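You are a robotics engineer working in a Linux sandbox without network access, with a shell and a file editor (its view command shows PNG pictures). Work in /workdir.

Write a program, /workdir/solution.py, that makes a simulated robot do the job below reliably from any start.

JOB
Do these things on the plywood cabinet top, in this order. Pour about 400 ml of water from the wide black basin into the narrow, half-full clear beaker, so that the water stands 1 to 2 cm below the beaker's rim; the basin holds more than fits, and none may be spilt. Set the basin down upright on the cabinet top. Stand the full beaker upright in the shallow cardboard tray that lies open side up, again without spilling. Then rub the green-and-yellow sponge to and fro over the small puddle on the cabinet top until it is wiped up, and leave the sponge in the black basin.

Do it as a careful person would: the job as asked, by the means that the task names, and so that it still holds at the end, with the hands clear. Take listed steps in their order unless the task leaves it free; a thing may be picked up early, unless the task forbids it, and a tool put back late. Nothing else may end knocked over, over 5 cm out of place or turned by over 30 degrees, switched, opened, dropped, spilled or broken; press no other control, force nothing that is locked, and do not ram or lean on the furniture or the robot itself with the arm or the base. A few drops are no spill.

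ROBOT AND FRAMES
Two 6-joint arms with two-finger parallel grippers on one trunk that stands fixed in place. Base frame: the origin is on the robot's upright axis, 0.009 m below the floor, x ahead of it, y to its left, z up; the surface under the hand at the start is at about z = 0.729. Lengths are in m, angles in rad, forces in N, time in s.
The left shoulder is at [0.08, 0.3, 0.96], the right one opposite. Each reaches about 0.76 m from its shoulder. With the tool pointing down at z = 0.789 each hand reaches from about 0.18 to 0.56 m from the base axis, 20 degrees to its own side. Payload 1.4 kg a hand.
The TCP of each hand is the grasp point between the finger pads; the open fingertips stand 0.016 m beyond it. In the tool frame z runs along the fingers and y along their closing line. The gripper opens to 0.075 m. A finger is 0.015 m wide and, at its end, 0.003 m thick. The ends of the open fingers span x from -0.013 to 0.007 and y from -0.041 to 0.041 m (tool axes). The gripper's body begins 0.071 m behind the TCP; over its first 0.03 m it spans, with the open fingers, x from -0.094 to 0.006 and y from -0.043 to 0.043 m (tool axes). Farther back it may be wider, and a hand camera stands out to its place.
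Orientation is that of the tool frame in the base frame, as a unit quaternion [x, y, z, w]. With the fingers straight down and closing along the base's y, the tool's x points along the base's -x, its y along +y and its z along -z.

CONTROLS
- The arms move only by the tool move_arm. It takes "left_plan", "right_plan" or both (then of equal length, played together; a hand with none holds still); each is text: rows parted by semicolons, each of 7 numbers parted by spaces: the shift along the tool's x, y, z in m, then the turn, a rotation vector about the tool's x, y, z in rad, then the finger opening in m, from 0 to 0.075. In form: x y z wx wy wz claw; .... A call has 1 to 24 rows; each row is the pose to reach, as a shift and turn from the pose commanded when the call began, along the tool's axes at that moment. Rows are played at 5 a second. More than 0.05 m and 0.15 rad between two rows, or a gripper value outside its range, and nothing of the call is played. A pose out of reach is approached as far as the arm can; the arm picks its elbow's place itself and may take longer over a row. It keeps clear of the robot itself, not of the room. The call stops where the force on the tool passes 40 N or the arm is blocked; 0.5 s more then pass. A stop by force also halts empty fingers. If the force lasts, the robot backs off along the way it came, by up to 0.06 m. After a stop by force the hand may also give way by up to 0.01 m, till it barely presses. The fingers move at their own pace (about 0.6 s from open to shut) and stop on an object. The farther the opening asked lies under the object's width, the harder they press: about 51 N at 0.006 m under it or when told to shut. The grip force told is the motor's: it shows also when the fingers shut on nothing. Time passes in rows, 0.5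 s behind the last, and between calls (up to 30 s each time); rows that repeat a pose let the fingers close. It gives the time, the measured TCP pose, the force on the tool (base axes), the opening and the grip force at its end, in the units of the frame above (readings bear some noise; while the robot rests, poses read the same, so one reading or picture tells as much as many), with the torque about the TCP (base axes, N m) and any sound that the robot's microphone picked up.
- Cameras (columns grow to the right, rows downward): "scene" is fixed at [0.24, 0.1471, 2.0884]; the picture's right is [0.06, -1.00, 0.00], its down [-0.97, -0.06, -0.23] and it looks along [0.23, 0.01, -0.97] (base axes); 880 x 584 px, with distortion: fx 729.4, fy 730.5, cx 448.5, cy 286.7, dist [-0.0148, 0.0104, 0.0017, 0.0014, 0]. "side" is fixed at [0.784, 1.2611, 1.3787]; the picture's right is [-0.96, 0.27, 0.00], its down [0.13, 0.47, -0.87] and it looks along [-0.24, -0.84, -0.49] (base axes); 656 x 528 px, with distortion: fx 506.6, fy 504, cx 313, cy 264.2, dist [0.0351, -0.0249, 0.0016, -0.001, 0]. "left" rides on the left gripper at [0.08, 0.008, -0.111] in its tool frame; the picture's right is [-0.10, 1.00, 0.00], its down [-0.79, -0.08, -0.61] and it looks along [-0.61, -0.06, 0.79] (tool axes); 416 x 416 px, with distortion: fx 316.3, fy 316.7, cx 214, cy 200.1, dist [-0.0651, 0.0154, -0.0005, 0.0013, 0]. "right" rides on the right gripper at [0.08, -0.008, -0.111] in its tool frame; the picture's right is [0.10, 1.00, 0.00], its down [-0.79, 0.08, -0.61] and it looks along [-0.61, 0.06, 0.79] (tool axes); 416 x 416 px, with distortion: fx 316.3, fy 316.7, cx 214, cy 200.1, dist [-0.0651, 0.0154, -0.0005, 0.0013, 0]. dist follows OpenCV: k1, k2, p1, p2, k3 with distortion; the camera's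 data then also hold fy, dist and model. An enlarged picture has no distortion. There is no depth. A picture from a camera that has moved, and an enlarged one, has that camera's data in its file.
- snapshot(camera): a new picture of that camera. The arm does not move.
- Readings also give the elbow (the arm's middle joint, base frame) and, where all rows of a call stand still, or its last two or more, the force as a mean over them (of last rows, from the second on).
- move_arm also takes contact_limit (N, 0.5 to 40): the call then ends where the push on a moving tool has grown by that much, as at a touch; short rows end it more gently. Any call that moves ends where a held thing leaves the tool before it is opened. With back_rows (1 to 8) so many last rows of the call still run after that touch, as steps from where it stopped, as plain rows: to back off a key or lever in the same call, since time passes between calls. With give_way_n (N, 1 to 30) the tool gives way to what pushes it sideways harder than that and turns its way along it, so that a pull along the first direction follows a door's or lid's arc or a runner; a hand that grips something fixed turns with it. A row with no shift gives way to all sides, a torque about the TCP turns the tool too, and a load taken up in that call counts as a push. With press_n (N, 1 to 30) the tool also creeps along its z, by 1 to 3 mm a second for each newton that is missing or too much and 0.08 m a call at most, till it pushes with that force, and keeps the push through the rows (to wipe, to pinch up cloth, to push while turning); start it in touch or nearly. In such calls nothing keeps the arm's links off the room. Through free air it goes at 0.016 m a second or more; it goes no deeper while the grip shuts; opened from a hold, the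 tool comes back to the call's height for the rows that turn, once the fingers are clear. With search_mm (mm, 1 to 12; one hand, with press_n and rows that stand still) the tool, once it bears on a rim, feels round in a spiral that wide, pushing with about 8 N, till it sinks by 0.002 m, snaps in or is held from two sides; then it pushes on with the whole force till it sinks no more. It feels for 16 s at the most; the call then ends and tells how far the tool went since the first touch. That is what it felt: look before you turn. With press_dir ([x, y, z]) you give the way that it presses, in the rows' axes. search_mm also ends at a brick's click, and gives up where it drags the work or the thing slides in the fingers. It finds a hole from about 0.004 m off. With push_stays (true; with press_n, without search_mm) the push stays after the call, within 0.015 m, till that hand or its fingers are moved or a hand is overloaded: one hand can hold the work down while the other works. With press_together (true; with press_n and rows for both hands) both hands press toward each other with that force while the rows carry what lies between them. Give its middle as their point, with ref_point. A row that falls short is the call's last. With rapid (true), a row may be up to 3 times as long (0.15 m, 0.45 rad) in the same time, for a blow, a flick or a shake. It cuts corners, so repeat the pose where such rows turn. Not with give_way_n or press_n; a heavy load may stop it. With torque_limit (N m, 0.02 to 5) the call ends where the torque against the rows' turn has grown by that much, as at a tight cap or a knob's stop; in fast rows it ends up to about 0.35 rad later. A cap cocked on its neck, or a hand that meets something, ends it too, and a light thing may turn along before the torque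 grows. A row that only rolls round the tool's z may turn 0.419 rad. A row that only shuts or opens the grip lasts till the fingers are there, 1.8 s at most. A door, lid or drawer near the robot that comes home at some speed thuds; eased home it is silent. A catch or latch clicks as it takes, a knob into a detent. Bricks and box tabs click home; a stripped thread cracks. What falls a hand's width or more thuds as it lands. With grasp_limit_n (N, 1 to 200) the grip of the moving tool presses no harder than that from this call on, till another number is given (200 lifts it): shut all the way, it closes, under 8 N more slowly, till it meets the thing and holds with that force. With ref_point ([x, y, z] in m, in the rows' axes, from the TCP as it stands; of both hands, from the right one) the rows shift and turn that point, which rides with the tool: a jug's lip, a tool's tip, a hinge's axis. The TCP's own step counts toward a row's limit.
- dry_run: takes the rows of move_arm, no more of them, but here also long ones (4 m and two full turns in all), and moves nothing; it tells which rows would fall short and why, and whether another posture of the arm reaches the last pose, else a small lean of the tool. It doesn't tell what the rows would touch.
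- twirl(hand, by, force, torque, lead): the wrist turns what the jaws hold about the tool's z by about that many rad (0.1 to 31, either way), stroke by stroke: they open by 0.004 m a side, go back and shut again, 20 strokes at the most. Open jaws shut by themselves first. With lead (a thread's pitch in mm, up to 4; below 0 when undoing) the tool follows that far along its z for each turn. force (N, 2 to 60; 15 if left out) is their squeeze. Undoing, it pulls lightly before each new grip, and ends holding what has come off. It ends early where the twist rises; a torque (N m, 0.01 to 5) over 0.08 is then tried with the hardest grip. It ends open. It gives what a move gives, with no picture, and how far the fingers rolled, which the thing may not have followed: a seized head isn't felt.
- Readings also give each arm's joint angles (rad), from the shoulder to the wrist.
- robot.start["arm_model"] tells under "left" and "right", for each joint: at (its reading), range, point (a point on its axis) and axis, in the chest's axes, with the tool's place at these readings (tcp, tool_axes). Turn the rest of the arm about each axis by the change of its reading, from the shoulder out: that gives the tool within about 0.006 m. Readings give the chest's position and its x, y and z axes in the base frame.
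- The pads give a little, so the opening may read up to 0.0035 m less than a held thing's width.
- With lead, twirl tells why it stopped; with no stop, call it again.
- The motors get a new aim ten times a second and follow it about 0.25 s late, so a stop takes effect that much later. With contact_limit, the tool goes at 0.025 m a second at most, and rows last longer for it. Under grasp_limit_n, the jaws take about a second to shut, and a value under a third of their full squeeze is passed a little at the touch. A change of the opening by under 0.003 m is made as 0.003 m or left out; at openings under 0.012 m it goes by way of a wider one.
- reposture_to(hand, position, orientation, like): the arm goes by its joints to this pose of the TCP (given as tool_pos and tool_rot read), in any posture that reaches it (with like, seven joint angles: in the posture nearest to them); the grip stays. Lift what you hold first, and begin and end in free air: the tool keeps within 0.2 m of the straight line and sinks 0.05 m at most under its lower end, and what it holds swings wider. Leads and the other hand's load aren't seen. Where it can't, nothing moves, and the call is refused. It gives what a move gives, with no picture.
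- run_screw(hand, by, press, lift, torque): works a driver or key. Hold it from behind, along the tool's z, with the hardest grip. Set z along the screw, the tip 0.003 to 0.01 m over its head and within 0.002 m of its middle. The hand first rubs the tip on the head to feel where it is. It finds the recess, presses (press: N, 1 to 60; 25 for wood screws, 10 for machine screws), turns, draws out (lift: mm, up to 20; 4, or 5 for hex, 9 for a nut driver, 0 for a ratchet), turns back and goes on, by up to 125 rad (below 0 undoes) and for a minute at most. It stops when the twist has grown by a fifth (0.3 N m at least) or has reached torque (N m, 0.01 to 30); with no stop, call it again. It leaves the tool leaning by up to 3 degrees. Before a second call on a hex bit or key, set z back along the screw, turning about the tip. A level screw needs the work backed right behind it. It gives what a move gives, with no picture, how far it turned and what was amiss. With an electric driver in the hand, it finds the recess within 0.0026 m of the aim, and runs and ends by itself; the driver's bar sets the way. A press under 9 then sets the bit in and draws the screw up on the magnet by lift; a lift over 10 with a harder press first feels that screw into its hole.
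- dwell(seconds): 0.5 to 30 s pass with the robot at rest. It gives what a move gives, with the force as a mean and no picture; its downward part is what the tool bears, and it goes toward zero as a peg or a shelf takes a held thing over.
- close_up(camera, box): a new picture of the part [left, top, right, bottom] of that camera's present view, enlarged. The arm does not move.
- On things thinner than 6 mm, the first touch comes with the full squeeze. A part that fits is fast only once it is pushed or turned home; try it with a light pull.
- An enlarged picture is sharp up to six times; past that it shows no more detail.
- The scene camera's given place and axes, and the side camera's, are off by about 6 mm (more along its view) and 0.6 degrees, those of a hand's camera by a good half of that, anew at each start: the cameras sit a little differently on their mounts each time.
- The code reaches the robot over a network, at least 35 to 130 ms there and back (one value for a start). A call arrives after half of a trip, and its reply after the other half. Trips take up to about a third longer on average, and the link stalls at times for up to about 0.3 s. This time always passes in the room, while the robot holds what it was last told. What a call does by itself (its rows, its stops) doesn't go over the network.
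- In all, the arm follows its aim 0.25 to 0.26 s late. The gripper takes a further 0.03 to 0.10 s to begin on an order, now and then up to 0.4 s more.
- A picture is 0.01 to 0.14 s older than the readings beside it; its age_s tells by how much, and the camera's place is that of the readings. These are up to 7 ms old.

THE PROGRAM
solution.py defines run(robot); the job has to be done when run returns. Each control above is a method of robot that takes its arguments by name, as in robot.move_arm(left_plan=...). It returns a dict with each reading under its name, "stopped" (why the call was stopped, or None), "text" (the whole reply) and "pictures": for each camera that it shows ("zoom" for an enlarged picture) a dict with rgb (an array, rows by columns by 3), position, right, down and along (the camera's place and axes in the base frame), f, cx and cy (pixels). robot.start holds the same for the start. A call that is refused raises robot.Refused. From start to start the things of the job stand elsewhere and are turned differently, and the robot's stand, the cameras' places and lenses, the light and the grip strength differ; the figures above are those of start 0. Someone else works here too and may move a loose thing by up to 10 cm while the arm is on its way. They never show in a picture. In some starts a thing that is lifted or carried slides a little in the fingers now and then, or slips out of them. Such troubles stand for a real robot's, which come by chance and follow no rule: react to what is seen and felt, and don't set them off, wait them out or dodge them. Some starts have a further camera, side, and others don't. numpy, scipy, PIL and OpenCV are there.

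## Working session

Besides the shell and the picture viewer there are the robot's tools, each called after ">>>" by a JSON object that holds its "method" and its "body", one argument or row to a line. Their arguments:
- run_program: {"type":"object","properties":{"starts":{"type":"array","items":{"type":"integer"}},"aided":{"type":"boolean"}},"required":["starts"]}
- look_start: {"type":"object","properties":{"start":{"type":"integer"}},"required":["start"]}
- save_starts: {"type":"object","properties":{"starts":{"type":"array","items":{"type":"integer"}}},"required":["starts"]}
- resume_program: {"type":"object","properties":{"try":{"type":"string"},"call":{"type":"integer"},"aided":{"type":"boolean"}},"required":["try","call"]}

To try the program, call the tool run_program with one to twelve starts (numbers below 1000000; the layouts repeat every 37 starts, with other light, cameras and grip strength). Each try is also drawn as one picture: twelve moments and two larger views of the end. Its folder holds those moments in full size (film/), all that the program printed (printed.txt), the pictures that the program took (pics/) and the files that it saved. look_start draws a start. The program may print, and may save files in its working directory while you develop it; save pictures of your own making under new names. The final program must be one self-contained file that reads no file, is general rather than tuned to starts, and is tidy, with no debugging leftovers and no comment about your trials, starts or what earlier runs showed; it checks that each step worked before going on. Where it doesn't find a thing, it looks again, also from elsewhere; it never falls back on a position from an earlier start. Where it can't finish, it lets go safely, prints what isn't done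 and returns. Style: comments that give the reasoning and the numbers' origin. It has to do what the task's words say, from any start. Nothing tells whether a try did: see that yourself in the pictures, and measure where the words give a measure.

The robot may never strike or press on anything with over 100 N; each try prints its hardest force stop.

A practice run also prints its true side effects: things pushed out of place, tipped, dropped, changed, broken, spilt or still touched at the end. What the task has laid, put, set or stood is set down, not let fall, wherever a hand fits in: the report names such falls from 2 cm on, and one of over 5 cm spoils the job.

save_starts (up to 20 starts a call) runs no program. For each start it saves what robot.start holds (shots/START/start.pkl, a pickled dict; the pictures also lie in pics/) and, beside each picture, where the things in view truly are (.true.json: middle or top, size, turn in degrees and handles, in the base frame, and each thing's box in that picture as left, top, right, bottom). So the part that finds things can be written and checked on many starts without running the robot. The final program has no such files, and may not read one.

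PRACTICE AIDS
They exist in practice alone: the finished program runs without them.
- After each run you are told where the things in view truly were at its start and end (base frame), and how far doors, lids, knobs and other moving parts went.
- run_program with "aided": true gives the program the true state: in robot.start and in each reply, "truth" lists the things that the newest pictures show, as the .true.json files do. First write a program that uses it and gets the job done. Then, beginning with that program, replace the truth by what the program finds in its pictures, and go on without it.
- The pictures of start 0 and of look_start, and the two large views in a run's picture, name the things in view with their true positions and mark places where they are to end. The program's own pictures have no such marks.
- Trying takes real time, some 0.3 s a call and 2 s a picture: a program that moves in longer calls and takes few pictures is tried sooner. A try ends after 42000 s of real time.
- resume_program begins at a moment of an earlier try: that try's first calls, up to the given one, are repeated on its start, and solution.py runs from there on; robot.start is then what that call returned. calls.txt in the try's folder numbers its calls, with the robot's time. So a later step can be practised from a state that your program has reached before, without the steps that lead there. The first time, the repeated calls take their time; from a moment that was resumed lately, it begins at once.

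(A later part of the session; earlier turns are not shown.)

```bash
mkdir -p /workdir/dev/src && cd /workdir/dev/src && cat > 10_geometry.py <<'E'
import cv2
import numpy as np
from scipy import ndimage
from scipy.optimize import least_squares
from scipy.spatial.transform import Rotation

UP = np.array([0.0, 0.0, 1.0])
DEG = np.pi / 180
inv = np.linalg.inv
norm = np.linalg.norm


class Trouble(Exception):
    """A step can't be finished; the text says why."""


# ------------------------------------------------------------------ geometry

def turn(vector):
    return cv2.Rodrigues(np.asarray(vector, float))[0]


def turn_vector(R):
    return Rotation.from_matrix(R).as_rotvec()


def rx(angle):
    return turn([angle, 0, 0])


def ry(angle):
    return turn([0, angle, 0])


def rz(angle):
    return turn([0, 0, angle])


def pose(position=(0, 0, 0), R=np.eye(3)):
    T = np.eye(4)
    T[:3, :3], T[:3, 3] = R, position
    return T


def small_pose(six):
    return pose(six[3:6], turn(six[:3]))


def apply(T, points):
    return np.asarray(points, float) @ T[:3, :3].T + T[:3, 3]


def raised(T, height):
    return pose(UP * height) @ T


def blend(A, B, share):
    R = A[:3, :3] @ turn(share * turn_vector(A[:3, :3].T @ B[:3, :3]))
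    return pose(A[:3, 3] + share * (B[:3, 3] - A[:3, 3]), R)


def apart(A, B):
    """Distance and angle between two poses."""
    return norm(B[:3, 3] - A[:3, 3]), norm(turn_vector(A[:3, :3].T @ B[:3, :3]))


def heading(angle):
    return np.stack([np.cos(angle), np.sin(angle), np.zeros_like(angle, float)], -1)


def ring(radius, height=0.0, count=36):
    return radius * heading(np.arange(count) * 2 * np.pi / count) + height * UP


def blur(image, sigma):
    return cv2.GaussianBlur(np.asarray(image, np.float32), (0, 0), sigma)


def disc(radius):
    size = 2 * int(round(radius)) + 1
    return cv2.getStructuringElement(cv2.MORPH_ELLIPSE, (size, size))


class Grid:
    """A level raster: rows run along the base's x, columns along its y."""

    def __init__(self, low, high, step):
        self.low, self.step = np.asarray(low, float)[:2], step
        axes = [np.arange(low[k], high[k], step) for k in (0, 1)]
        self.xy = np.stack(np.meshgrid(*axes, indexing="ij"), -1)

    @classmethod
    def around(cls, middle, reach, step):
        return cls(np.asarray(middle) - reach, np.asarray(middle) + reach, step)

    def at_height(self, z):
        return np.dstack([self.xy, np.full(self.xy.shape[:2], z)])

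    def place(self, cells):
        return self.low + self.step * np.asarray(cells)

    def cell(self, places):
        return (np.asarray(places)[..., :2] - self.low) / self.step

    def value(self, image, places):
        cells = np.moveaxis(self.cell(places), -1, 0)
        return ndimage.map_coordinates(np.asarray(image, float), cells, order=1)


class View:
    """A picture freed of its lens distortion, with the camera's pose."""

    def __init__(self, picture):
        self.K = np.array([[picture["f"], 0, picture["cx"]],
                           [0, picture.get("fy", picture["f"]), picture["cy"]], [0, 0, 1.0]])
        self.rgb = np.ascontiguousarray(picture["rgb"])
        if picture.get("dist") is not None:
            self.rgb = cv2.undistort(self.rgb, self.K, np.asarray(picture["dist"], float))
        axes = np.array([picture["right"], picture["down"], picture["along"]], float).T
        self.told = pose(picture["position"], Rotation.from_matrix(axes).as_matrix())
        self.pose = self.told

    def project(self, points):
        local = apply(inv(self.pose), points)
        return (local @ self.K.T)[..., :2] / np.maximum(local[..., 2:], 1e-3)

    def rays(self, pixels):
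        """Directions in the camera's own axes."""
        pixels = np.asarray(pixels, float)
        return np.concatenate([pixels, np.ones_like(pixels[..., :1])], -1) @ inv(self.K).T

    def shows(self, pixels):
        return ((pixels >= 1) & (pixels <= np.array(self.rgb.shape[1::-1]) - 2)).all(-1)

    def scale(self, point):
        """Pixels to the metre at that point's distance."""
        return self.K[0, 0] / max(apply(inv(self.pose), point)[2], 0.05)

    def sample(self, pixels, smooth=0.0):
        image = blur(self.rgb, smooth) if smooth > 0.4 else self.rgb.astype(np.float32)
        pixels = np.clip(pixels, -1e4, 1e4).astype(np.float32)
        return cv2.remap(image, pixels, None, cv2.INTER_LINEAR, borderMode=cv2.BORDER_REPLICATE)

    def flatten(self, grid, z):
        """The picture laid on the level plane z, and which cells of it are in view."""
        points = grid.at_height(z)
        pixels = self.project(points)
        smooth = 0.4 * grid.step * self.K[0, 0] / norm(points.mean((0, 1)) - self.pose[:3, 3])
        return self.sample(pixels, smooth), self.shows(pixels)


def hit_level(camera, rays, z):
    """Where rays, given in a camera's axes, meet the level plane z."""
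    way = rays @ camera[:3, :3].T
    return camera[:3, 3] + way * (z - camera[2, 3]) / way[..., 2:]


E
cat > 20_arm.py <<'E'
# ---------------------------------------------------------------------- arms

# Link lengths and joint ranges are those of robot.start["arm_model"], with all six joints
# counted the same way round on both arms.
SHOULDER = np.array([0.06, 0.3, 0.96])
LINKS = ([0, 0, 0.264], [-0.06, 0, 0.245], [0, 0, 0.074])
WRIST_TO_TCP = np.array([0.044, 0, 0.1663])
JOINT_LOW = np.array([-2.58, -1.536, 0.035, -1.536, -1.536, -2.059])
JOINT_HIGH = np.array([2.58, 2.059, 3.054, 1.536, 1.536, 2.059])
STRAIGHT_ELBOW = np.arctan2(0.06, 0.245)
FINGERS_DOWN = np.diag([-1.0, 1.0, -1.0])
WIDE_OPEN = 0.075


def tool_axes(azimuth, pitch=0.0, lean=0.0, roll=0.0):
    """Fingers down, then pitched toward the azimuth, leant to its left and rolled."""
    return rz(azimuth) @ rx(lean) @ ry(-pitch) @ FINGERS_DOWN @ rz(roll)


class Arm:
    """One arm. All poses are true ones: the calibrated joint offsets are handled in here."""

    def __init__(self, rig, side):
        self.rig, self.side = rig, side
        self.sign = 1 if side == "left" else -1
        self.shoulder = SHOULDER * [1, self.sign, 1]
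        self.offsets = np.zeros(6)      # true minus read joint angles
        self.bias = np.zeros(6)         # what is commanded on top, against sag
        self.command = self.told()
        self.aim = self.told()
        self.claw = WIDE_OPEN
        self.mount = inv(self.told()) @ View(rig.robot.start["pictures"][side]).told

    def read(self, name):
        return np.asarray(self.rig.reply[f"{self.side}_{name}"], float)

    def told(self):
        return pose(self.read("tool_pos"), Rotation.from_quat(self.read("tool_rot")).as_matrix())

    def now(self):
        return self.forward(self.joints(self.told()) + self.offsets)

    def bearing(self, point):
        return np.arctan2(point[1] - self.shoulder[1], point[0] - self.shoulder[0])

    def chain(self, q):
        """The tool's pose, and a point on and the direction of each joint's axis."""
        R = rz(q[0])
        points, axes = [self.shoulder, self.shoulder + R @ [0.02, 0, 0]], [UP] + 3 * [R[:, 1]]
        for angle, link in zip(q[1:4], LINKS):
            R = R @ ry(angle)
            points.append(points[-1] + R @ link)
        axes.append(R[:, 0])
        R = R @ rx(q[4]) @ rz(q[5])
        T = pose(points[-1] + R @ WRIST_TO_TCP, R)
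        return T, np.array(points + points[-1:]), np.array(axes + [R[:, 2]])

    def forward(self, q):
        return self.chain(q)[0]

    def joints(self, T):
        """Inverse kinematics, elbow up; out of reach the elbow comes out straight."""
        wrist = T[:3, 3] - T[:3, :3] @ WRIST_TO_TCP - self.shoulder
        swing = np.arctan2(wrist[1], wrist[0])
        M = rz(-swing) @ T[:3, :3]
        pitch = np.arctan2(M[0, 2], M[2, 2]) % (2 * np.pi)
        out = np.hypot(*wrist[:2]) - 0.02 - LINKS[2][2] * np.sin(pitch)
        up = wrist[2] - LINKS[2][2] * np.cos(pitch)
        a, b = norm(LINKS[0]), norm(LINKS[1])
        bend = np.arccos(np.clip((out ** 2 + up ** 2 - a * a - b * b) / (2 * a * b), -1, 1))
        lift = np.arctan2(out, up) - np.arctan2(b * np.sin(bend), a + b * np.cos(bend))
        elbow = bend + STRAIGHT_ELBOW
        return np.array([swing, lift, elbow, pitch - lift - elbow,
                         -np.arcsin(np.clip(M[1, 2], -1, 1)), np.arctan2(M[1, 0], M[1, 1])])

    def margin(self, *poses):
        """Radians left to the nearest joint limit or, counted half, to a straight elbow."""
        q = np.array([self.joints(T) for T in poses])
        read = q - self.offsets
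        return min((read - JOINT_LOW).min(), (JOINT_HIGH - read).min(),
                   (q[:, 2].min() - STRAIGHT_ELBOW) / 2)

    def play(self, path, **options):
        """One row for each pose. Returns why the arm stopped early, or None."""
        for first in range(0, len(path), 24):
            part = path[first:first + 24]
            goals = [self.forward(self.joints(T) - self.offsets + self.bias) for T in part]
            steps = [inv(self.command) @ T for T in goals]
            plan = "; ".join(" ".join(f"{v:.5f}" for v in
                                      [*S[:3, 3], *turn_vector(S[:3, :3]), self.claw])
                             for S in steps)
            reply = self.rig.call("move_arm", **{f"{self.side}_plan": plan}, **options)
            self.command, self.aim = goals[-1], part[-1]
            short = any("out of reach" in name for name in reply)
            if reply["stopped"] or short:
                self.command, self.aim, self.bias = self.told(), self.now(), np.zeros(6)
                return reply["stopped"] or "out of reach"
        return None

    def move(self, *goals, step=0.04, spin=0.12, ease=False, **options):
        """Straight lines, at `step` m and `spin` rad a row; `ease` starts and stops softly."""
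        path, start = [], self.aim
        for goal in goals:
            distance, angle = apart(start, goal)
            rows = int(max(distance / step, angle / spin) * (np.pi / 2 if ease else 1)) + 1
            shares = np.arange(1, rows + 1) / rows
            if ease:
                shares = (1 - np.cos(np.pi * shares)) / 2
            path += [blend(start, goal, share) for share in shares]
            start = goal
        return self.play(path, **options)

    def travel(self, goal):
        """Through free air by the joints, which can't run into a limit on the way."""
        a, b, path = self.joints(self.aim), self.joints(goal), []
        floor = min(self.aim[2, 3], goal[2, 3])
        for share in np.linspace(0, 1, int(np.abs(b - a).max() / 0.35) + 2)[1:]:
            q = a + share * (b - a)
            tcp = self.forward(q)[:3, 3]
            q[1] -= max(floor - tcp[2], 0) / norm((tcp - self.shoulder)[:2])     # never dip
            path.append(self.forward(q))
        return self.move(*path, step=0.045, spin=0.14)

    def settle(self, rounds=2, gain=0.8):
        """Take out what the soft joints lag behind the aim."""
        for _ in range(rounds):
            lag = self.joints(self.aim) - self.joints(self.now())
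            self.bias += np.clip(gain * lag, -0.03, 0.03)
            self.play([self.aim])

    def grip(self, opening, **options):
        self.claw = opening
        self.play([self.aim] * 2, **options)


class Rig:
    """The robot with its cameras."""

    def __init__(self, robot):
        self.robot, self.reply = robot, robot.start
        self.left, self.right = Arm(self, "left"), Arm(self, "right")
        self.arms = {"left": self.left, "right": self.right}
        self.wide = {name: View(robot.start["pictures"][name]) for name in ("scene", *self.arms)}
        self.scene_pose = self.wide["scene"].told
        self.top = 0.72     # height of the cabinet top: the task's rough figure, till calibrated

    def call(self, control, **arguments):
        reply = getattr(self.robot, control)(**arguments)
        if "left_tool_pos" in reply:
            self.reply = reply
        return reply

    def camera_pose(self, name):
        arm = self.arms.get(name)
        return arm.now() @ arm.mount if arm else self.scene_pose

    def box_round(self, name, points):
        wide = self.wide[name]
        wide.pose = self.camera_pose(name)
        pixels, size = wide.project(points), np.array(wide.rgb.shape[1::-1])
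        low = np.clip(pixels.min(0), 0, size - 40)
        return np.r_[low, np.clip(pixels.max(0), low + 40, size)]

    def look(self, name, points=None, box=None):
        """A new picture, enlarged round the points or the box if one is given."""
        if points is not None:
            box = self.box_round(name, points)
        if box is None:
            view = View(self.call("snapshot", camera=name)["pictures"][name])
        else:
            reply = self.call("close_up", camera=name, box=[int(v) for v in box])
            view = View(reply["pictures"]["zoom"])
        view.pose = self.camera_pose(name)
        return view

    def park(self, arm):
        """Out to the arm's own side, where it hides nothing from the scene camera."""
        azimuth = 50 * DEG * arm.sign
        place = arm.shoulder + 0.28 * heading(azimuth) + 0.04 * UP
        arm.travel(pose(place, tool_axes(azimuth, 25 * DEG)))


E
cat > 30_calib.py <<'E'
# --------------------------------------------------------------- calibration

# All that either arm can reach on the cabinet, with a border.
WORK_LOW, WORK_HIGH = np.array([0.18, -0.66]), np.array([1.04, 0.48])
# Middle of the last 4 mm of the open fingers' outline, in the tool frame.
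FINGERTIPS = np.array([[0.004, -0.0400, 0.0135], [0.004, 0.0400, 0.0135]])
# Places over the cabinet (for the left arm) with pitch, lean and roll in degrees: each shows
# the top to the hand camera, and together they work every joint.
SURVEY_POSES = (((0.42, 0.19, 0.97), 8, 0, 0), ((0.53, 0.21, 0.98), 22, -15, 65),
                ((0.60, 0.13, 1.00), 45, 25, 95), ((0.50, -0.02, 0.98), 30, -20, -70),
                ((0.42, 0.03, 0.96), 8, 20, -35))


class Overview:
    """The whole work area from the scene camera, as four enlarged pictures."""

    def __init__(self, rig):
        self.rig = rig
        corners = [[x, y, rig.top] for x in (WORK_LOW[0], WORK_HIGH[0])
                   for y in (WORK_LOW[1], WORK_HIGH[1])]
        left, top, right, bottom = rig.box_round("scene", corners)
        u, v = (left + right) / 2, (top + bottom) / 2
        self.tiles = [rig.look("scene", box=[a, b, c, d])
                      for a, c in ((left, u + 6), (u - 6, right))
                      for b, d in ((top, v + 6), (v - 6, bottom))]

    @property
    def pose(self):
        return self.rig.scene_pose

    def flatten(self, grid, z):
        image = np.zeros(grid.xy.shape[:2] + (3,), np.float32)
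        seen = np.zeros(grid.xy.shape[:2], bool)
        for tile in self.tiles:
            tile.pose = self.pose
            part, shown = tile.flatten(grid, z)
            image[shown], seen = part[shown], seen | shown
        return image, seen


def grain(image, seen):
    """Fine detail of the bright surfaces, whatever the light; dark things are masked out."""
    level = np.log(image + 20) @ np.float32([0.2, 0.3, 0.5])
    bright = image.mean(-1)
    mask = cv2.erode(np.uint8(seen & (bright > 0.5 * np.percentile(bright[seen], 80))), disc(2))
    fine, coarse = (blur(level * mask, s) / (blur(mask, s) + 1e-6) for s in (1, 3))
    return np.tanh((fine - coarse) * mask / 0.02), mask


def peak_shift(before, peak, after):
    """Where a parabola through three samples has its top."""
    return 0.5 * (before - after) / np.minimum(before + after - 2 * peak, -1e-9)


def match_grain(view, pattern, grid, z):
    """Pairs of a hand camera's rays and the spots of the mapped top that they meet."""
    half = 14
    flat = np.array([[grid.step, 0, grid.low[0]], [0, grid.step, grid.low[1]], [0, 0, z], [0, 0, 1]])
    cell_to_pixel = view.K @ inv(view.pose)[:3] @ flat
    cells = grid.cell(grid.xy)
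    offset = grid.at_height(z) - view.pose[:3, 3]
    steep = (norm(offset, axis=-1) < 2.25 * -offset[..., 2]) & (offset @ view.pose[:3, 2] > 0)
    # The first search covers 6 degrees of error; each fit straightens the next one's patches.
    for search, tolerance in ((40, 4.0), (10, 1.5), (3, 0.6)):
        pixels = cv2.perspectiveTransform(cells, cell_to_pixel)
        detail, mask = grain(view.sample(pixels), view.shows(pixels) & steep)
        edge, pairs = half + search, []
        usable = cv2.blur(np.float32(mask), (2 * half + 1,) * 2)[edge:-edge:10, edge:-edge:10] > 0.8
        for i, j in np.argwhere(usable) * 10 + edge:
            fit = cv2.matchTemplate(pattern[i - edge:i + edge + 1, j - edge:j + edge + 1],
                                    detail[i - half:i + half + 1, j - half:j + half + 1],
                                    cv2.TM_CCOEFF_NORMED)
            a, b = np.unravel_index(fit.argmax(), fit.shape)
            if fit[a, b] > 0.5 and 0 < a < 2 * search and 0 < b < 2 * search:
                pairs.append([i, j, i + a - search + peak_shift(*fit[a - 1:a + 2, b]),
                              j + b - search + peak_shift(*fit[a, b - 1:b + 2])])
        if len(pairs) < 30:
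            return None
        here, there = np.float32(pairs)[:, :2].copy(), np.float32(pairs)[:, 2:].copy()
        H, agree = cv2.findHomography(here, there, cv2.RANSAC, tolerance)
        if H is None or agree.sum() < 30:
            return None
        cell_to_pixel = cell_to_pixel @ inv(H)
    there = there[agree.ravel() > 0].astype(float)
    there = there[np.linspace(0, len(there) - 1, 30).astype(int)]
    pixels = cv2.perspectiveTransform(there[None], cell_to_pixel)[0]
    return view.rays(pixels), np.c_[grid.place(there), np.full(len(there), z)]


def fingertip_rays(views, mount):
    """The fingers are what stays dark in all of a hand's pictures."""
    gray = np.max([blur(view.rgb.mean(-1), 0.6) for view in views], 0)
    expected = apply(inv(mount), FINGERTIPS) @ views[0].K.T
    tips = []
    for u, v in (expected[:, :2] / expected[:, 2:] - 40).astype(int):
        patch = cv2.resize(gray[v:v + 80, u:u + 80], None, fx=4, fy=4, interpolation=cv2.INTER_CUBIC)
        parts, _ = ndimage.label(patch < (np.percentile(patch, 1) + np.median(patch)) / 2)
        if not parts[-1].any():
            return None
        rows, columns = np.nonzero(parts == np.bincount(parts[-1])[1:].argmax() + 1)
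        end = rows < rows.min() + 32
        tips.append([u + (columns[end].mean() - 1.5) / 4, v + (rows[end].mean() - 1.5) / 4])
    return views[0].rays(tips)


def calibrate(rig, overview):
    """Bring both arms, three cameras and the cabinet top into one frame.

    The hands lie up to 6 degrees off their readings, too much for a full beaker. The plywood's
    grain, seen by the scene camera and from several poses of each hand, gives the joint offsets,
    the cameras' true places and the top's height in one least-squares fit.
    """
    grid = Grid(WORK_LOW, WORK_HIGH, 0.0015)
    pattern, _ = grain(*overview.flatten(grid, rig.top))
    sights, tips = [], []
    for index, arm in enumerate((rig.right, rig.left)):
        views = []
        for place, pitch, lean, roll in SURVEY_POSES:
            place = np.array(place) * [1, arm.sign, 1]
            arm.travel(pose(place, tool_axes(arm.bearing(place), pitch * DEG,
                                             lean * DEG * arm.sign, roll * DEG * arm.sign)))
            views.append(rig.look(arm.side))
            pairs = match_grain(views[-1], pattern, grid, rig.top)
            if pairs:
                sights.append((index, arm, arm.joints(arm.told()), pairs[0],
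                               apply(inv(rig.scene_pose), pairs[1])))
        rig.park(arm)
        if sum(sight[0] == index for sight in sights) < 2:
            raise Trouble(f"the {arm.side} camera doesn't make out the cabinet top")
        tips.append((index, arm, fingertip_rays(views, arm.mount)))

    # Unknowns, in units of the errors that the robot's description gives: the scene camera, the
    # top's height, and for each arm its joint offsets and its camera's seat.
    arm_spread = [0.015, 0.015, 0.015, 0.06, 0.04, 0.05] + 3 * [0.004] + [0.003, 0.003, 0.005]
    spread = np.array(3 * [0.008] + [0.005, 0.005, 0.01] + [0.015] + 2 * arm_spread)

    def unpack(scaled):
        x = scaled * spread
        return rig.scene_pose @ small_pose(x), rig.top + x[6], x[7:].reshape(2, 2, 6)

    def misfit(scaled):
        scene, top, arms = unpack(scaled)
        errors = [0.3 * scaled]
        for index, arm, q, hand_rays, scene_rays in sights:
            camera = arm.forward(q + arms[index, 0]) @ arm.mount @ small_pose(arms[index, 1])
            gap = hit_level(camera, hand_rays, top) - hit_level(scene, scene_rays, top)
            errors.append(gap[:, :2].ravel() / 0.006)
        for index, arm, rays in tips:
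            if rays is not None:
                seen = hit_level(arm.mount @ small_pose(arms[index, 1]), rays, FINGERTIPS[0, 2])
                errors.append((seen - FINGERTIPS)[:, :2].ravel() / 0.0015)
        return np.concatenate(errors)

    fit = least_squares(misfit, np.zeros(len(spread)), loss="soft_l1")
    DBG('calib', locals())
    rig.scene_pose, rig.top, arms = unpack(fit.x)
    for arm, (offsets, seat) in zip((rig.right, rig.left), arms):
        arm.offsets, arm.mount = offsets, arm.mount @ small_pose(seat)
        arm.aim = arm.forward(arm.joints(arm.aim) + offsets)


E
cd .. && cat > wrap.py <<'E'


# ---- development wrapper: logs every call
import pickle as _pk, traceback as _tb
np.set_printoptions(suppress=True, linewidth=220, precision=4)
_OUT = []
def say(*a):
    _OUT.append('[%d %.0fs] ' % (_Proxy.n, _Proxy.clock) + ' '.join(str(np.round(x, 4)) if isinstance(x, (float, np.floating)) else str(x) for x in a))
def DBG(tag, v):
    f = globals().get('_dbg_' + tag)
    if f: f(v)
def truth(name):
    for t in _Proxy.truth or []:
        if name in t['name']: return t
class _Proxy:
    n = 0; clock = 0; truth = None
    def __init__(s, robot):
        s._r = robot; s.start = robot.start; s.Refused = robot.Refused
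        _Proxy.n = 0; _Proxy.truth = robot.start.get('truth')
        s.log = [('start', {}, s._pack(robot.start))]
    def _pack(s, r):
        r = dict(r)
        r['pictures'] = {c: {k: (cv2.imencode('.png', v)[1] if k == 'rgb' else v) for k, v in p.items()} for c, p in r.get('pictures', {}).items()}
        return r
    def __getattr__(s, name):
        def f(**kw):
            _Proxy.n += 1
            try: r = getattr(s._r, name)(**kw)
            except s.Refused as e:
                s.log.append((name, kw, str(e))); say('REFUSED', name, e); raise
            s.log.append((name, kw, s._pack(r)))
            _Proxy.clock = r.get('clock', _Proxy.clock); _Proxy.truth = r.get('truth')
            if r.get('stopped'): say('STOPPED', r['stopped'])
            for k in r:
                if 'reach' in k or 'sound' in k or 'heard' in k: say('NOTE', k, r[k])
            return r
        return f
_run = run
def run(robot):
    p = _Proxy(robot); _OUT.clear()
    try: _run(p)
    except BaseException as e:
        say(_tb.format_exc()); print('CRASH', repr(e))
    finally:
        if not getattr(robot, 'is_replay', 0) == 1:
            _pk.dump(p.log, open('log.pkl', 'wb')); open('say.txt', 'w').write('\n'.join(_OUT) + '\n')
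def _dbg_calib(v):
    sc, top, arms = v['unpack'](v['fit'].x); e = v['fit'].fun[31:31 + 60 * len(v['sights'])] * 6
    say('calib n', len(v['sights']), 'rms', np.sqrt((e.reshape(-1, 60) ** 2).mean(1)).round(1), 'top', top, 'true', (truth('plywood') or {}).get('top'), 'scene', v['fit'].x[:6].round(1))
    for (i, arm, rays), a in zip(v['tips'], arms):
        say('  ', arm.side, 'dq', np.degrees(a[0]).round(1), 'seat', np.degrees(a[1][:3]).round(2), (a[1][3:] * 1e3).round(1), 'tips', rays is not None and (hit_level(arm.mount, rays, 0.0135)[:, :2] * 1e3).round(1).ravel())
def show(arm, tag=''):
    T = arm.now()
    say(tag, 'p', T[:3, 3], 'dp', ((T[:3, 3] - arm.aim[:3, 3]) * 1e3).round(1), 'dr', np.degrees(turn_vector(T[:3, :3] @ arm.aim[:3, :3].T)).round(1), 'F', arm.read('wrist_force'), 'M', arm.read('wrist_torque'), 'o', arm.read('opening'), arm.read('grip_force'), 'lag', np.degrees(arm.joints(arm.command) - arm.joints(arm.told())).round(1))
E
cat > replay.py <<'E'
import pickle,cv2,glob,sys,os,numpy as np
def load(run):
    run=sorted(glob.glob(f'/workdir/runs/*{run}'))[-1] if not os.path.isdir(run) else run
    log=pickle.load(open(run+'/log.pkl','rb'))
    return log
def unpack(r):
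    r=dict(r);r['pictures']={c:{k:(cv2.imdecode(v,1) if k=='rgb' else v) for k,v in p.items()} for c,p in r['pictures'].items()};return r
def img(log,n): return list(unpack(log[n][2])['pictures'].values())[0]['rgb'][...,::-1].copy()
def pics(log,cam=None): return [n for n,e in enumerate(log) if e[0] in('snapshot','close_up') and not isinstance(e[2],str) and cam in(None,e[1]['camera'])]
class End(BaseException): pass
class Replay:
    is_replay=1
    class Refused(Exception): pass
    def __init__(s,log,upto=None): s.log=log[:upto];s.start=unpack(log[0][2]);s.n=0
    def __getattr__(s,name):
        def f(**kw):
            s.n+=1
            if s.n>=len(s.log) or s.log[s.n][0]!=name: raise End(f'diverged at {s.n} {name}')
            r=s.log[s.n][2]
            if isinstance(r,str): raise s.Refused(r)
            return unpack(r)
        return f
E
cat > mk.sh <<'E'
#!/bin/bash
# mk.sh [experiment] : development build with the logging wrapper
cd /workdir/dev; cat src/*.py $1 wrap.py > sol.py && cp sol.py ../solution.py && python3 -c "import sol"
E
chmod +x mk.sh; cat > e3.py <<'E'
def wall_grip(r, h, lean, psi, depth, way, ahead):
    R = rx(-way * lean) @ ry(-psi) @ FINGERS_DOWN
    return pose(np.array([0, way * r, h]) + rx(-way * lean) @ [ahead, 0, -depth], R)
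def run(robot):
    rig = Rig(robot)
    B, K = np.array(truth('basin')['centre']), np.array(truth('beaker')['centre'])
    rig.park(rig.left); rig.park(rig.right)
    ov = Overview(rig); calibrate(rig, ov)
    for arm, C, name, G, way in ((rig.right, K, 'beaker', wall_grip(0.0545, 0.14, 2.5 * DEG, 33 * DEG, 0.028, -1, 0.008), -1), (rig.left, B, 'basin', wall_grip(0.080, 0.107, 8 * DEG, 42 * DEG, 0.024, 1, 0.012), 1)):
        V = pose([C[0], C[1], rig.top], rz(arm.bearing(C) + way * (20 if way < 0 else 45) * DEG))
        T = V @ G
        say(name, 'margin', arm.margin(T, raised(T, 0.08)))
        pts = np.r_[ring(0.13, -0.07), ring(0.13, 0.17)] + C
        def peek(tag):
            rig.look('side', pts); t = truth(name); show(arm, tag); say('    ', t and (t['centre'], t['tilt'], t['yaw'], t['foot_top_z']))
        arm.travel(raised(T, 0.14)); arm.move(raised(T, 0.07)); arm.settle(); show(arm, 'hover'); rig.look(arm.side)
        arm.grip(0.045); arm.move(T, step=0.012); arm.settle(); peek('down'); rig.look(arm.side); rig.look('scene', pts)
        arm.grip(0.015); arm.grip(0.0); peek('shut'); rig.look(arm.side)
        for k in range(10):
            arm.aim = raised(T, min(0.02, 0.005 * (k + 1))); arm.settle(1); show(arm, 'lift'); t = truth(name); say('    ', t and (t['centre'], t['tilt'], t['yaw'], t['foot_top_z']))
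        peek('up'); rig.look(arm.side); rig.call('dwell', seconds=10); peek('held')
        for k in range(8):
            arm.aim = raised(T, max(0, 0.02 - 0.005 * (k + 1))); arm.bias *= 0.6 if k > 3 else 1; arm.play([arm.aim])
        arm.grip(0.045); peek('open'); arm.bias *= 0; arm.move(raised(T, 0.14), step=0.02); rig.park(arm)
E
./mk.sh e3.py && python3 -c "
from sol import *
import pickle
class R: start=pickle.load(open('../shots/0/start.pkl','rb'))
rig=Rig(R);a=rig.left
for place,p,l,r in SURVEY_POSES:
    T=pose(place,tool_axes(a.bearing(place),p*DEG,l*DEG,r*DEG));C=T@a.mount
    print(round(a.margin(T),2),a.joints(T).round(2),C[:3,3].round(2),hit_level(C,np.array([[0,-.3,1],[0,0,1]]),0.72).round(2).ravel())
"
```

```text
0.28 [-0.3   0.45  1.3   1.26  0.    0.  ] [0.33 0.22 1.07] [0.51 0.16 0.72 0.66 0.09 0.72]
0.47 [-0.18  0.53  1.17  1.04  0.25  1.04] [0.48 0.32 1.05] [ 0.65  0.03  0.72  0.71 -0.23  0.72]
0.23 [-0.5   0.54  1.47  0.35 -0.45  1.83] [0.55 0.18 1.11] [ 0.84  0.08  0.72  0.72 -0.01  0.72]
0.39 [-0.44  0.73  1.02  0.91  0.4  -1.23] [ 0.41 -0.    1.08] [ 0.64 -0.14  0.72  0.76 -0.06  0.72]
0.1 [-0.72  0.8   0.78  1.44 -0.36 -0.64] [0.31 0.02 1.04] [0.57 0.07 0.72 0.78 0.05 0.72]
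```

```bash
cd /workdir/dev; sed -i 's/((0.42, 0.03, 0.96), 8, 20, -35)/((0.42, 0.03, 0.96), 14, 20, -35)/' src/30_calib.py; ./mk.sh e3.py
```

```text
(no output)
```

>>> {"method": "run_program", "body": {
  "starts": [19],
  "aided": true
}}

```text
start 19: the program ran to its end; ended at 65 s after 39 calls; force stops 0; side effects: sponge was laid on the spill, not wiped over it; picture: runs/006_start19/film.png
truly, at the start (base frame, m): black plastic basin middle [0.686, 0.126, 0.781], turned -115.0 degrees; milky plastic beaker middle [0.529, -0.079, 0.797], turned 28.0 degrees; plywood cabinet top top [0.728, 0.196, 0.727], turned -90.0 degrees; hollow top [0.595, -0.356, 0.731], turned -15.0 degrees; sponge middle [0.447, 0.178, 0.744]; left side wall middle [0.483, -0.327, 0.747], turned to 82.4 degrees (shut 90.0, open 0.0); near end wall middle [0.352, 0.364, 0.738], turned to -8.5 degrees (shut 90.0, open 0.0); near left corner tab middle [0.362, 0.238, 0.738], turned to 0.0 degrees (shut 92.0, open 0.0); near end wall middle [0.351, 0.361, 0.733], turned to 0.0 degrees (shut 90.0, open 0.0); near left corner tab middle [0.363, 0.236, 0.733], turned to -0.0 degrees (shut 92.0, open 0.0); near end wall middle [0.352, 0.362, 0.731], turned to 0.0 degrees (shut 90.0, open 0.0); near left corner tab middle [0.361, 0.236, 0.731], turned to -0.0 degrees (shut 92.0, open 0.0); near left corner tab middle [0.358, 0.239, 0.728], turned to 0.0 degrees (shut 92.0, open 0.0); near end wall middle [0.349, 0.365, 0.728], turned to 0.0 degrees (shut 90.0, open 0.0); left side wall middle [0.528, 0.246, 0.738], turned to -8.5 degrees (shut 90.0, open 0.0); flat tray blank middle [0.521, 0.373, 0.735], turned 93.0 degrees
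truly, at the end (base frame, m): black plastic basin middle [0.686, 0.126, 0.781], turned -115.0 degrees; milky plastic beaker middle [0.529, -0.079, 0.797], turned 28.0 degrees; plywood cabinet top top [0.728, 0.196, 0.727], turned -90.0 degrees; hollow top [0.595, -0.356, 0.731], turned -15.0 degrees; sponge middle [0.447, 0.178, 0.744]; far left corner tab middle [0.536, -0.175, 0.75], turned to 89.2 degrees (shut 92.0, open 0.0); far end wall middle [0.635, -0.203, 0.75], turned to 89.2 degrees (shut 90.0, open 0.0); left side wall middle [0.483, -0.327, 0.747], turned to 82.4 degrees (shut 90.0, open 0.0); vent fan rotor middle [0.661, -0.236, 0.672], turned to 0.0 degrees (shut 0.0, open 360.0); far right corner tab middle [0.736, -0.227, 0.749], turned to 89.2 degrees (shut 92.0, open 0.0); upturned empty lid middle [0.595, -0.356, 0.73], turned -15.0 degrees; near left corner tab middle [0.341, 0.575, 0.748], turned to 0.0 degrees (shut 92.0, open 0.0); wooden turn catch middle [0.335, -0.036, 0.648], turned to -0.0 degrees (shut 0.0, open 90.0); near left corner tab middle [0.341, 0.57, 0.744], turned to -0.0 degrees (shut 92.0, open 0.0); near left corner tab middle [0.333, 0.582, 0.742], turned to -0.0 degrees (shut 92.0, open 0.0); near left corner tab middle [0.331, 0.579, 0.737], turned to 0.0 degrees (shut 92.0, open 0.0)
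truly, parts that move: left side wall turns from 90 (shut) to 0 (open) degrees: 82.4 at the start, 82.4 to 82.4 on the way, 82.4 at the end; near end wall turns from 90 (shut) to 0 (open) degrees: -8.5 at the start, -8.5 to -8.5 on the way, -8.5 at the end; near left corner tab turns from 92 (shut) to 0 (open) degrees: 0 at the start, 0 to 0 on the way, 0 at the end; near end wall turns from 90 (shut) to 0 (open) degrees: 0 at the start, 0 to 0 on the way, 0 at the end; near left corner tab turns from 92 (shut) to 0 (open) degrees: -0 at the start, -0 to -0 on the way, -0 at the end; near end wall turns from 90 (shut) to 0 (open) degrees: 0 at the start, 0 to 0 on the way, 0 at the end; near left corner tab turns from 92 (shut) to 0 (open) degrees: -0 at the start, -0 to -0 on the way, -0 at the end; near left corner tab turns from 92 (shut) to 0 (open) degrees: 0 at the start, 0 to 0 on the way, 0 at the end
CRASH KeyError('side')
```

```bash
cd /workdir/runs; cat $(ls -d *start19 | tail -1)/say.txt | sed 's/  */ /g'
```

```text
[30 54s] calib n 10 rms [1.4 0.5 0.5 0.9 0.9 1.1 0.3 0.4 0.9 0.6] top 0.7229 true [0.728, 0.196, 0.727] scene [-0.8 -1.7 -1.8 -0. 0.5 -1. ]
[30 54s] right dq [ 0.3 0.5 -0.5 -4.3 -0. 2.2] seat [-0.26 0.05 0.17] [-3.5 -2.9 -8.9] tips [ 1.1 -35.7 1.3 42.2]
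[30 54s] left dq [ 0.3 0.8 -0.8 -2.7 -0.4 -1.7] seat [-0.1 0.19 -0.01] [ 1.1 -0.7 -0.4] tips [ 3.8 -41.6 3.5 38.5]
[30 54s] beaker margin 0.5651
[34 61s] hover p [ 0.5409 -0.1313 0.9051] dp [-0.9 -0. 0.1] dr [-0. 0.1 -0. ] F [-0.8 0.9 1.1] M [-0.02 0.06 0.01] o 0.0751 0.1 lag [-0.1 0.7 0.3 -0.7 0.4 0. ]
[39 65s] Traceback (most recent call last):
 File "solution.py", line 565, in run
 try: _run(p)
 ~~~~^^^
 File "solution.py", line 517, in run
 arm.grip(0.045); arm.move(T, step=0.012); arm.settle(); peek('down'); rig.look(arm.side); rig.look('scene', pts)
 ~~~~^^^^^^^^
 File "solution.py", line 515, in peek
 rig.look('side', pts); t = truth(name); show(arm, tag); say(' ', t and (t['centre'], t['tilt'], t['yaw'], t['foot_top_z']))
 ~~~~~~~~^^^^^^^^^^^^^
 File "solution.py", line 324, in look
 box = self.box_round(name, points)
 File "solution.py", line 315, in box_round
 wide = self.wide[name]
 ~~~~~~~~~^^^^^^
KeyError: 'side'
```

```bash
cd /workdir/dev; cat >> wrap.py <<'E'
def side_look(rig, pts):
    w = View(rig.robot.start['pictures']['side']); p = w.project(pts)
    lo = np.clip(p.min(0), 0, [600, 480]); hi = np.clip(p.max(0), lo + 40, [656, 528])
    rig.call('close_up', camera='side', box=[int(v) for v in (*lo, *hi)])
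E
sed -i "s/rig.look('side', pts)/side_look(rig, pts)/" e3.py; ./mk.sh e3.py; cat > s.sh <<'E'
#!/bin/bash
cat $(ls -d /workdir/runs/*start$1 | tail -1)/say.txt | sed 's/  */ /g; s/\[ /[/g; s/ \]/]/g'
E
chmod +x s.sh
```

```text
(no output)
```

>>> {"method": "run_program", "body": {
  "starts": [13],
  "aided": true
}}

```text
start 13: the program ran to its end; ended at 144 s after 114 calls; force stops 0; side effects: sponge was laid on the spill, not wiped over it; picture: runs/007_start13/film.png
truly, at the start (base frame, m): black plastic basin middle [0.696, -0.006, 0.768], turned -109.0 degrees; milky plastic beaker middle [0.516, -0.105, 0.785], turned -97.0 degrees; plywood cabinet top top [0.746, 0.129, 0.715], turned -97.0 degrees; hollow top [0.505, -0.38, 0.719], turned 87.0 degrees; sponge middle [0.498, 0.142, 0.731]; far right corner tab middle [0.35, -0.268, 0.736], turned to 89.2 degrees (shut 92.0, open 0.0); near end wall middle [0.392, 0.34, 0.725], turned to -8.5 degrees (shut 90.0, open 0.0); near end wall middle [0.392, 0.338, 0.72], turned to 0.0 degrees (shut 90.0, open 0.0); far end wall middle [0.347, -0.371, 0.735], turned to 89.2 degrees (shut 90.0, open 0.0); near end wall middle [0.392, 0.338, 0.718], turned to 0.0 degrees (shut 90.0, open 0.0); near end wall middle [0.39, 0.342, 0.716], turned to 0.0 degrees (shut 90.0, open 0.0); near left corner tab middle [0.387, 0.214, 0.725], turned to 0.0 degrees (shut 92.0, open 0.0); near left corner tab middle [0.388, 0.212, 0.72], turned to -0.0 degrees (shut 92.0, open 0.0); near left corner tab middle [0.386, 0.212, 0.718], turned to -0.0 degrees (shut 92.0, open 0.0); near left corner tab middle [0.384, 0.216, 0.716], turned to 0.0 degrees (shut 92.0, open 0.0); right side wall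 middle [0.512, -0.264, 0.737], turned to 82.4 degrees (shut 90.0, open 0.0)
truly, at the end (base frame, m): black plastic basin middle [0.679, -0.022, 0.768], turned -122.0 degrees; milky plastic beaker middle [0.516, -0.112, 0.785], turned -96.0 degrees; plywood cabinet top top [0.746, 0.129, 0.715], turned -97.0 degrees; hollow top [0.505, -0.38, 0.719], turned 87.0 degrees; sponge middle [0.498, 0.142, 0.731]; far left corner tab middle [0.338, -0.474, 0.733], turned to 89.2 degrees (shut 92.0, open 0.0); near left corner tab middle [0.407, 0.551, 0.735], turned to 0.0 degrees (shut 92.0, open 0.0); near left corner tab middle [0.406, 0.546, 0.731], turned to -0.0 degrees (shut 92.0, open 0.0); near left corner tab middle [0.399, 0.559, 0.729], turned to -0.0 degrees (shut 92.0, open 0.0); near right corner tab middle [0.403, 0.466, 0.725], turned to 0.0 degrees (shut 92.0, open 0.0); near right corner tab middle [0.401, 0.463, 0.72], turned to -0.0 degrees (shut 92.0, open 0.0); near right corner tab middle [0.402, 0.467, 0.716], turned to 0.0 degrees (shut 92.0, open 0.0); far end wall middle [0.347, -0.371, 0.735], turned to 89.2 degrees (shut 90.0, open 0.0); near end wall middle [0.392, 0.34, 0.725], turned to -8.5 degrees (shut 90.0, open 0.0); near end wall middle [0.392, 0.338, 0.72], turned to 0.0 degrees (shut 90.0, open 0.0); near end wall middle [0.418, 0.675, 0.731], turned to -0.0 degrees (shut 90.0, open 0.0)
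truly, parts that move: far right corner tab turns from 92 (shut) to 0 (open) degrees: 89.2 at the start, 89.2 to 89.2 on the way, 89.2 at the end; near end wall turns from 90 (shut) to 0 (open) degrees: -8.5 at the start, -8.5 to -8.5 on the way, -8.5 at the end; near end wall turns from 90 (shut) to 0 (open) degrees: 0 at the start, 0 to 0 on the way, 0 at the end; far end wall turns from 90 (shut) to 0 (open) degrees: 89.2 at the start, 0 to 89.2 on the way, 89.2 at the end; near end wall turns from 90 (shut) to 0 (open) degrees: 0 at the start, 0 to 0 on the way, 0 at the end; near end wall turns from 90 (shut) to 0 (open) degrees: 0 at the start, 0 to 0 on the way, 0 at the end; near left corner tab turns from 92 (shut) to 0 (open) degrees: 0 at the start, 0 to 0 on the way, 0 at the end; near left corner tab turns from 92 (shut) to 0 (open) degrees: -0 at the start, -0 to -0 on the way, -0 at the end
```

```bash
/workdir/dev/s.sh 13
```

```text
[30 52s] calib n 10 rms [1.6 0.6 0.8 1.1 1.5 1.3 0.9 1. 1. 0.7] top 0.7077 true [0.746, 0.129, 0.715] scene [0.1 -0. -1.6 0.4 0.7 -2.7]
[30 52s] right dq [0.5 1.2 -1.4 0.5 -0. -1.6] seat [-0.39 -0.02 -0.08] [4.6 -3.4 -2.9] tips [1.6 -44.5 1.6 36.1]
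[30 52s] left dq [1.3 2.6 -3.9 5.6 -0.8 0.5] seat [-0.17 0.23 0.25] [-0.8 0.5 2.] tips [5.7 -40. 5.8 40.]
[30 52s] beaker margin 0.6555
[34 58s] hover p [0.5266 -0.1577 0.8881] dp [-0.3 0. -1.6] dr [-0.1 0.1 -0.1] F [-0.4 -0.9 2.5] M [0.02 0.11 0.03] o 0.0751 0.1 lag [-0.1 0.7 0.1 -0.2 0.1 -0.2]
[40 63s] down p [0.5265 -0.158 0.8169] dp [-0.4 -0.2 -2.9] dr [0. -0. -0.] F [0.3 0.3 0.4] M [-0.01 0.03 0.01] o 0.0451 0.0 lag [0. 0.4 -0.5 0.6 0.1 -0.2]
[40 63s] ([0.516, -0.105, 0.785], 0, -97.0, [0.715, 0.855])
[45 65s] shut p [0.5264 -0.1583 0.8173] dp [-0.5 -0.5 -2.5] dr [-0.5 0.1 0.2] F [-3.3 -0.7 0.4] M [-0.16 0.02 -0.02] o 0.0056 55.8 lag [-0.1 0.4 -0.2 0.1 -0.2 0.2]
[45 65s] ([0.516, -0.111, 0.787], 2, -97.0, [0.714, 0.859])
[47 66s] lift p [0.5257 -0.1587 0.8181] dp [-1.2 -0.9 -6.6] dr [-0.5 0.3 0.2] F [-0.6 0.2 -3.4] M [-0.15 -0.14 0.02] o 0.0056 55.7 lag [-0.2 -0.7 -0.8 1.5 -0.4 0.4]
[47 66s] ([0.515, -0.112, 0.787], 2, -97.0, [0.714, 0.859])
[48 67s] lift p [0.5187 -0.1613 0.8198] dp [-8.2 -3.6 -10.] dr [-1.3 2.4 0.2] F [0.9 0.8 -6.7] M [-0.12 -0.21 0.07] o 0.0056 55.7 lag [-0.2 -2. -1. 0.3 -0.7 0.7]
[48 67s] ([0.507, -0.115, 0.787], 3, -97.0, [0.714, 0.861])
[49 68s] lift p [0.51 -0.164 0.8216] dp [-16.9 -6.2 -13.2] dr [-1.9 4.5 0.2] F [-1.8 -1.3 -7.2] M [-0.2 -0.16 0.04] o 0.0056 55.4 lag [-0.2 -3. -1.5 -2.4 -1. 0.9]
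[49 68s] ([0.496, -0.118, 0.789], 5, -97.0, [0.714, 0.863])
[50 69s] lift p [0.5183 -0.1627 0.8402] dp [-8.6 -5. 0.5] dr [-1. 1.9 -0.] F [2. 0.6 -8.4] M [-0.28 -0.04 -0.03] o 0.0056 55.8 lag [-0.1 -2.6 -2. -2.9 -1.1 1.2]
[50 69s] ([0.506, -0.116, 0.807], 3, -97.0, [0.733, 0.88])
[51 69s] lift p [0.5246 -0.1595 0.8431] dp [-2.3 -1.7 3.3] dr [-0.3 0.3 -0.2] F [-4.2 -1.6 -6.] M [-0.3 -0.04 0.04] o 0.0056 56.0 lag [-0.1 -2.1 -1.9 -3.1 -1.3 1.]
[51 69s] ([0.514, -0.114, 0.81], 2, -97.0, [0.738, 0.883])
[52 70s] lift p [0.5262 -0.1592 0.8434] dp [-0.7 -1.5 3.7] dr [-0.1 0.1 -0.1] F [-7.9 -2.3 -6.] M [-0.35 -0.09 0.01] o 0.0056 55.7 lag [0.1 -1.7 -1.8 -3.6 -1.3 1.1]
[52 70s] ([0.515, -0.113, 0.811], 2, -97.0, [0.738, 0.884])
[53 71s] lift p [0.5266 -0.1584 0.8434] dp [-0.3 -0.7 3.7] dr [0. -0.1 -0.] F [-8.5 -2.8 -4.3] M [-0.29 0.04 -0.02] o 0.0056 55.8 lag [0.1 -1.3 -1.9 -3.8 -1.3 1.1]
[53 71s] ([0.516, -0.112, 0.812], 2, -97.0, [0.739, 0.884])
[54 72s] lift p [0.5274 -0.157 0.8432] dp [0.5 0.7 3.5] dr [0.1 -0.4 0.1] F [-2.6 -1.4 -5.1] M [-0.29 0.04 0.03] o 0.0056 55.9 lag [0. -0.9 -1.9 -3.7 -1.3 1.2]
[54 72s] ([0.517, -0.112, 0.811], 2, -97.0, [0.739, 0.884])
[55 72s] lift p [0.5279 -0.1574 0.8402] dp [1. 0.3 0.5] dr [0.1 -0.3 -0.] F [-5.8 -2.3 -4.2] M [-0.36 0. 0.02] o 0.0056 56.4 lag [0. -1. -2. -3.3 -1.3 1.1]
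[55 72s] ([0.517, -0.112, 0.808], 2, -97.0, [0.736, 0.881])
[56 73s] lift p [0.528 -0.1573 0.8392] dp [1. 0.4 -0.6] dr [-0.1 0.1 0.] F [-9.1 -2.5 -6.2] M [-0.28 -0.13 0.03] o 0.0056 56.2 lag [-0. -1.3 -1.5 -3.6 -1.3 1.2]
[56 73s] ([0.517, -0.112, 0.807], 2, -97.0, [0.735, 0.88])
[57 73s] up p [0.528 -0.1573 0.8392] dp [1. 0.4 -0.6] dr [-0.1 0.1 0.] F [-9.1 -2.5 -6.2] M [-0.28 -0.13 0.03] o 0.0056 56.2 lag [-0. -1.3 -1.5 -3.6 -1.3 1.2]
[57 73s] ([0.517, -0.112, 0.807], 2, -97.0, [0.735, 0.88])
[60 84s] held p [0.5283 -0.1575 0.8394] dp [1.3 0.2 -0.4] dr [-0. -0. 0.1] F [-4.2 -0.2 -5.] M [-0.33 0.02 -0.01] o 0.0056 56.0 lag [0.1 -1.3 -1.6 -3.4 -1.2 1.2]
[60 84s] ([0.517, -0.112, 0.807], 2, -97.0, [0.735, 0.88])
[70 92s] open p [0.5259 -0.1589 0.8175] dp [-1. -1.1 -2.2] dr [-0.7 0.4 0.3] F [0.5 0.5 0.2] M [0.02 0. 0.01] o 0.0455 0.1 lag [-0.1 -0.5 -0. -0.9 -0.5 0.6]
[70 92s] ([0.516, -0.112, 0.785], 0, -96.0, [0.715, 0.855])
[72 97s] basin margin 0.0
[76 104s] hover p [0.6617 0.0766 0.8548] dp [-20.2 6.3 -6.1] dr [0.1 0.3 -0.2] F [-1.9 0.4 1.2] M [-0.09 -0.02 0.] o 0.0751 0.1 lag [0.2 -0.5 1.8 -0.9 -0.2 0.1]
[82 108s] down p [0.6708 0.0712 0.787] dp [-11.2 0.9 -4.] dr [0. 0.2 -0.3] F [-3.4 1.2 1.7] M [0.06 -0.05 -0.05] o 0.0451 0.1 lag [0.6 2.4 -4. 1.4 -0.1 0.3]
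[82 108s] ([0.696, -0.006, 0.768], 0, -109.0, [0.715, 0.822])
[87 111s] shut p [0.6779 0.0709 0.79] dp [-4. 0.5 -1.] dr [-1.7 -1.5 0.7] F [0.7 0.9 -1.9] M [-0.24 0.17 0.09] o 0.0059 55.9 lag [0.2 0.4 0. 1.2 -0.4 1.5]
[87 111s] ([0.694, -0.011, 0.771], 2, -120.0, [0.713, 0.828])
[89 112s] lift p [0.6806 0.0735 0.7932] dp [-1.3 3.2 -2.8] dr [-1.8 -1.8 0.7] F [0.4 0.3 -0.5] M [-0.43 0.1 0.11] o 0.0059 55.8 lag [-0.2 0.3 -0.5 3. -0.9 2.1]
[89 112s] ([0.694, -0.01, 0.77], 2, -120.0, [0.714, 0.827])
[90 113s] lift p [0.6817 0.081 0.8019] dp [-0.3 10.7 1.] dr [-0.8 -1.9 1.2] F [-2.1 3.6 -0.1] M [-0.52 -0.12 0.21] o 0.0059 55.8 lag [-0.9 0.2 -1.3 3.9 -0.5 2.3]
[90 113s] ([0.689, -0.011, 0.771], 3, -120.0, [0.713, 0.83])
[91 114s] lift p [0.6711 0.0746 0.806] dp [-10.9 4.3 0.] dr [0.5 -0.2 0.1] F [2.3 1.7 -3.7] M [-0.35 -0.18 0.06] o 0.0059 55.8 lag [-0.5 -0.5 -0.6 2.9 0. 2.1]
[91 114s] ([0.677, -0.016, 0.773], 4, -121.0, [0.71, 0.835])
[92 114s] lift p [0.668 0.076 0.8083] dp [-14. 5.7 -2.7] dr [0.8 0.5 0.] F [8.3 -3. -3.8] M [-0.13 -0.11 0.14] o 0.0059 56.4 lag [-0.4 0.2 -2.9 3.9 0.5 1.9]
[92 114s] ([0.673, -0.015, 0.773], 5, -121.0, [0.71, 0.837])
[93 115s] lift p [0.6675 0.0761 0.8074] dp [-14.5 5.8 -3.5] dr [0.8 0.6 -0.] F [5.1 -1.6 -2.3] M [-0.13 -0.23 0.22] o 0.0059 56.2 lag [-0.2 -0.1 -2.1 3. 0.9 1.8]
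[93 115s] ([0.673, -0.015, 0.773], 5, -121.0, [0.71, 0.837])
[94 116s] lift p [0.6641 0.0772 0.8072] dp [-17.9 6.9 -3.7] dr [0.7 1.7 -0.3] F [-5.1 1.9 -0.5] M [-0.12 -0.31 0.21] o 0.0059 56.0 lag [-0.2 -0.5 0.1 0.7 0.6 1.6]
[94 116s] ([0.668, -0.014, 0.774], 5, -122.0, [0.71, 0.838])
[95 117s] lift p [0.6666 0.0749 0.8066] dp [-15.4 4.6 -4.3] dr [0.6 0.9 -0.7] F [5.6 -2.3 -0.5] M [-0.24 -0.12 0.] o 0.0059 55.9 lag [-0.1 -0.3 0.3 0.5 0.4 1.1]
[95 117s] ([0.67, -0.016, 0.773], 5, -122.0, [0.71, 0.837])
[96 117s] lift p [0.6672 0.0755 0.8058] dp [-14.8 5.2 -5.2] dr [0.6 0.9 -0.6] F [-5.6 2.4 0.7] M [-0.2 -0.24 0.03] o 0.0059 56.0 lag [-0. -1.3 3.8 -0.8 0.3 0.7]
[96 117s] ([0.671, -0.016, 0.773], 5, -122.0, [0.71, 0.836])
[97 118s] lift p [0.6678 0.0746 0.8026] dp [-14.2 4.3 -8.3] dr [-0.3 0.8 -0.5] F [-9. 5. 0.6] M [-0.21 -0.31 0.01] o 0.0059 56.2 lag [-0.1 0.3 0. 1.6 -0.5 0.7]
[97 118s] ([0.673, -0.018, 0.772], 4, -122.0, [0.711, 0.833])
[98 119s] lift p [0.6674 0.0741 0.8019] dp [-14.5 3.8 -9.] dr [-0.5 0.8 -0.1] F [-11.1 4.2 1.7] M [-0.35 -0.32 -0.04] o 0.0059 55.8 lag [-0.1 -0.4 3.1 0.7 -1. 1.1]
[98 119s] ([0.673, -0.018, 0.772], 4, -122.0, [0.711, 0.833])
[99 119s] up p [0.6674 0.0741 0.8019] dp [-14.5 3.8 -9.] dr [-0.5 0.8 -0.1] F [-11.1 4.2 1.7] M [-0.35 -0.32 -0.04] o 0.0059 55.8 lag [-0.1 -0.4 3.1 0.7 -1. 1.1]
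[99 119s] ([0.673, -0.018, 0.772], 4, -122.0, [0.711, 0.833])
[102 130s] held p [0.6675 0.0737 0.8023] dp [-14.5 3.4 -8.6] dr [-0.5 0.8 -0.2] F [-5.8 3.5 0.3] M [-0.35 -0.33 -0.06] o 0.0059 56.1 lag [-0.1 -0.3 3. 0.8 -1.1 1.]
[102 130s] ([0.673, -0.018, 0.772], 4, -122.0, [0.711, 0.833])
[112 138s] open p [0.6741 0.0713 0.7972] dp [-7.9 0.9 6.3] dr [-1.2 -0.4 -0.3] F [-0.7 -1. 0.9] M [-0.09 0.03 -0.01] o 0.0448 0.1 lag [-0.1 1.7 -1.5 1.2 -1.1 0.4]
[112 138s] ([0.679, -0.022, 0.768], 0, -122.0, [0.715, 0.822])
```

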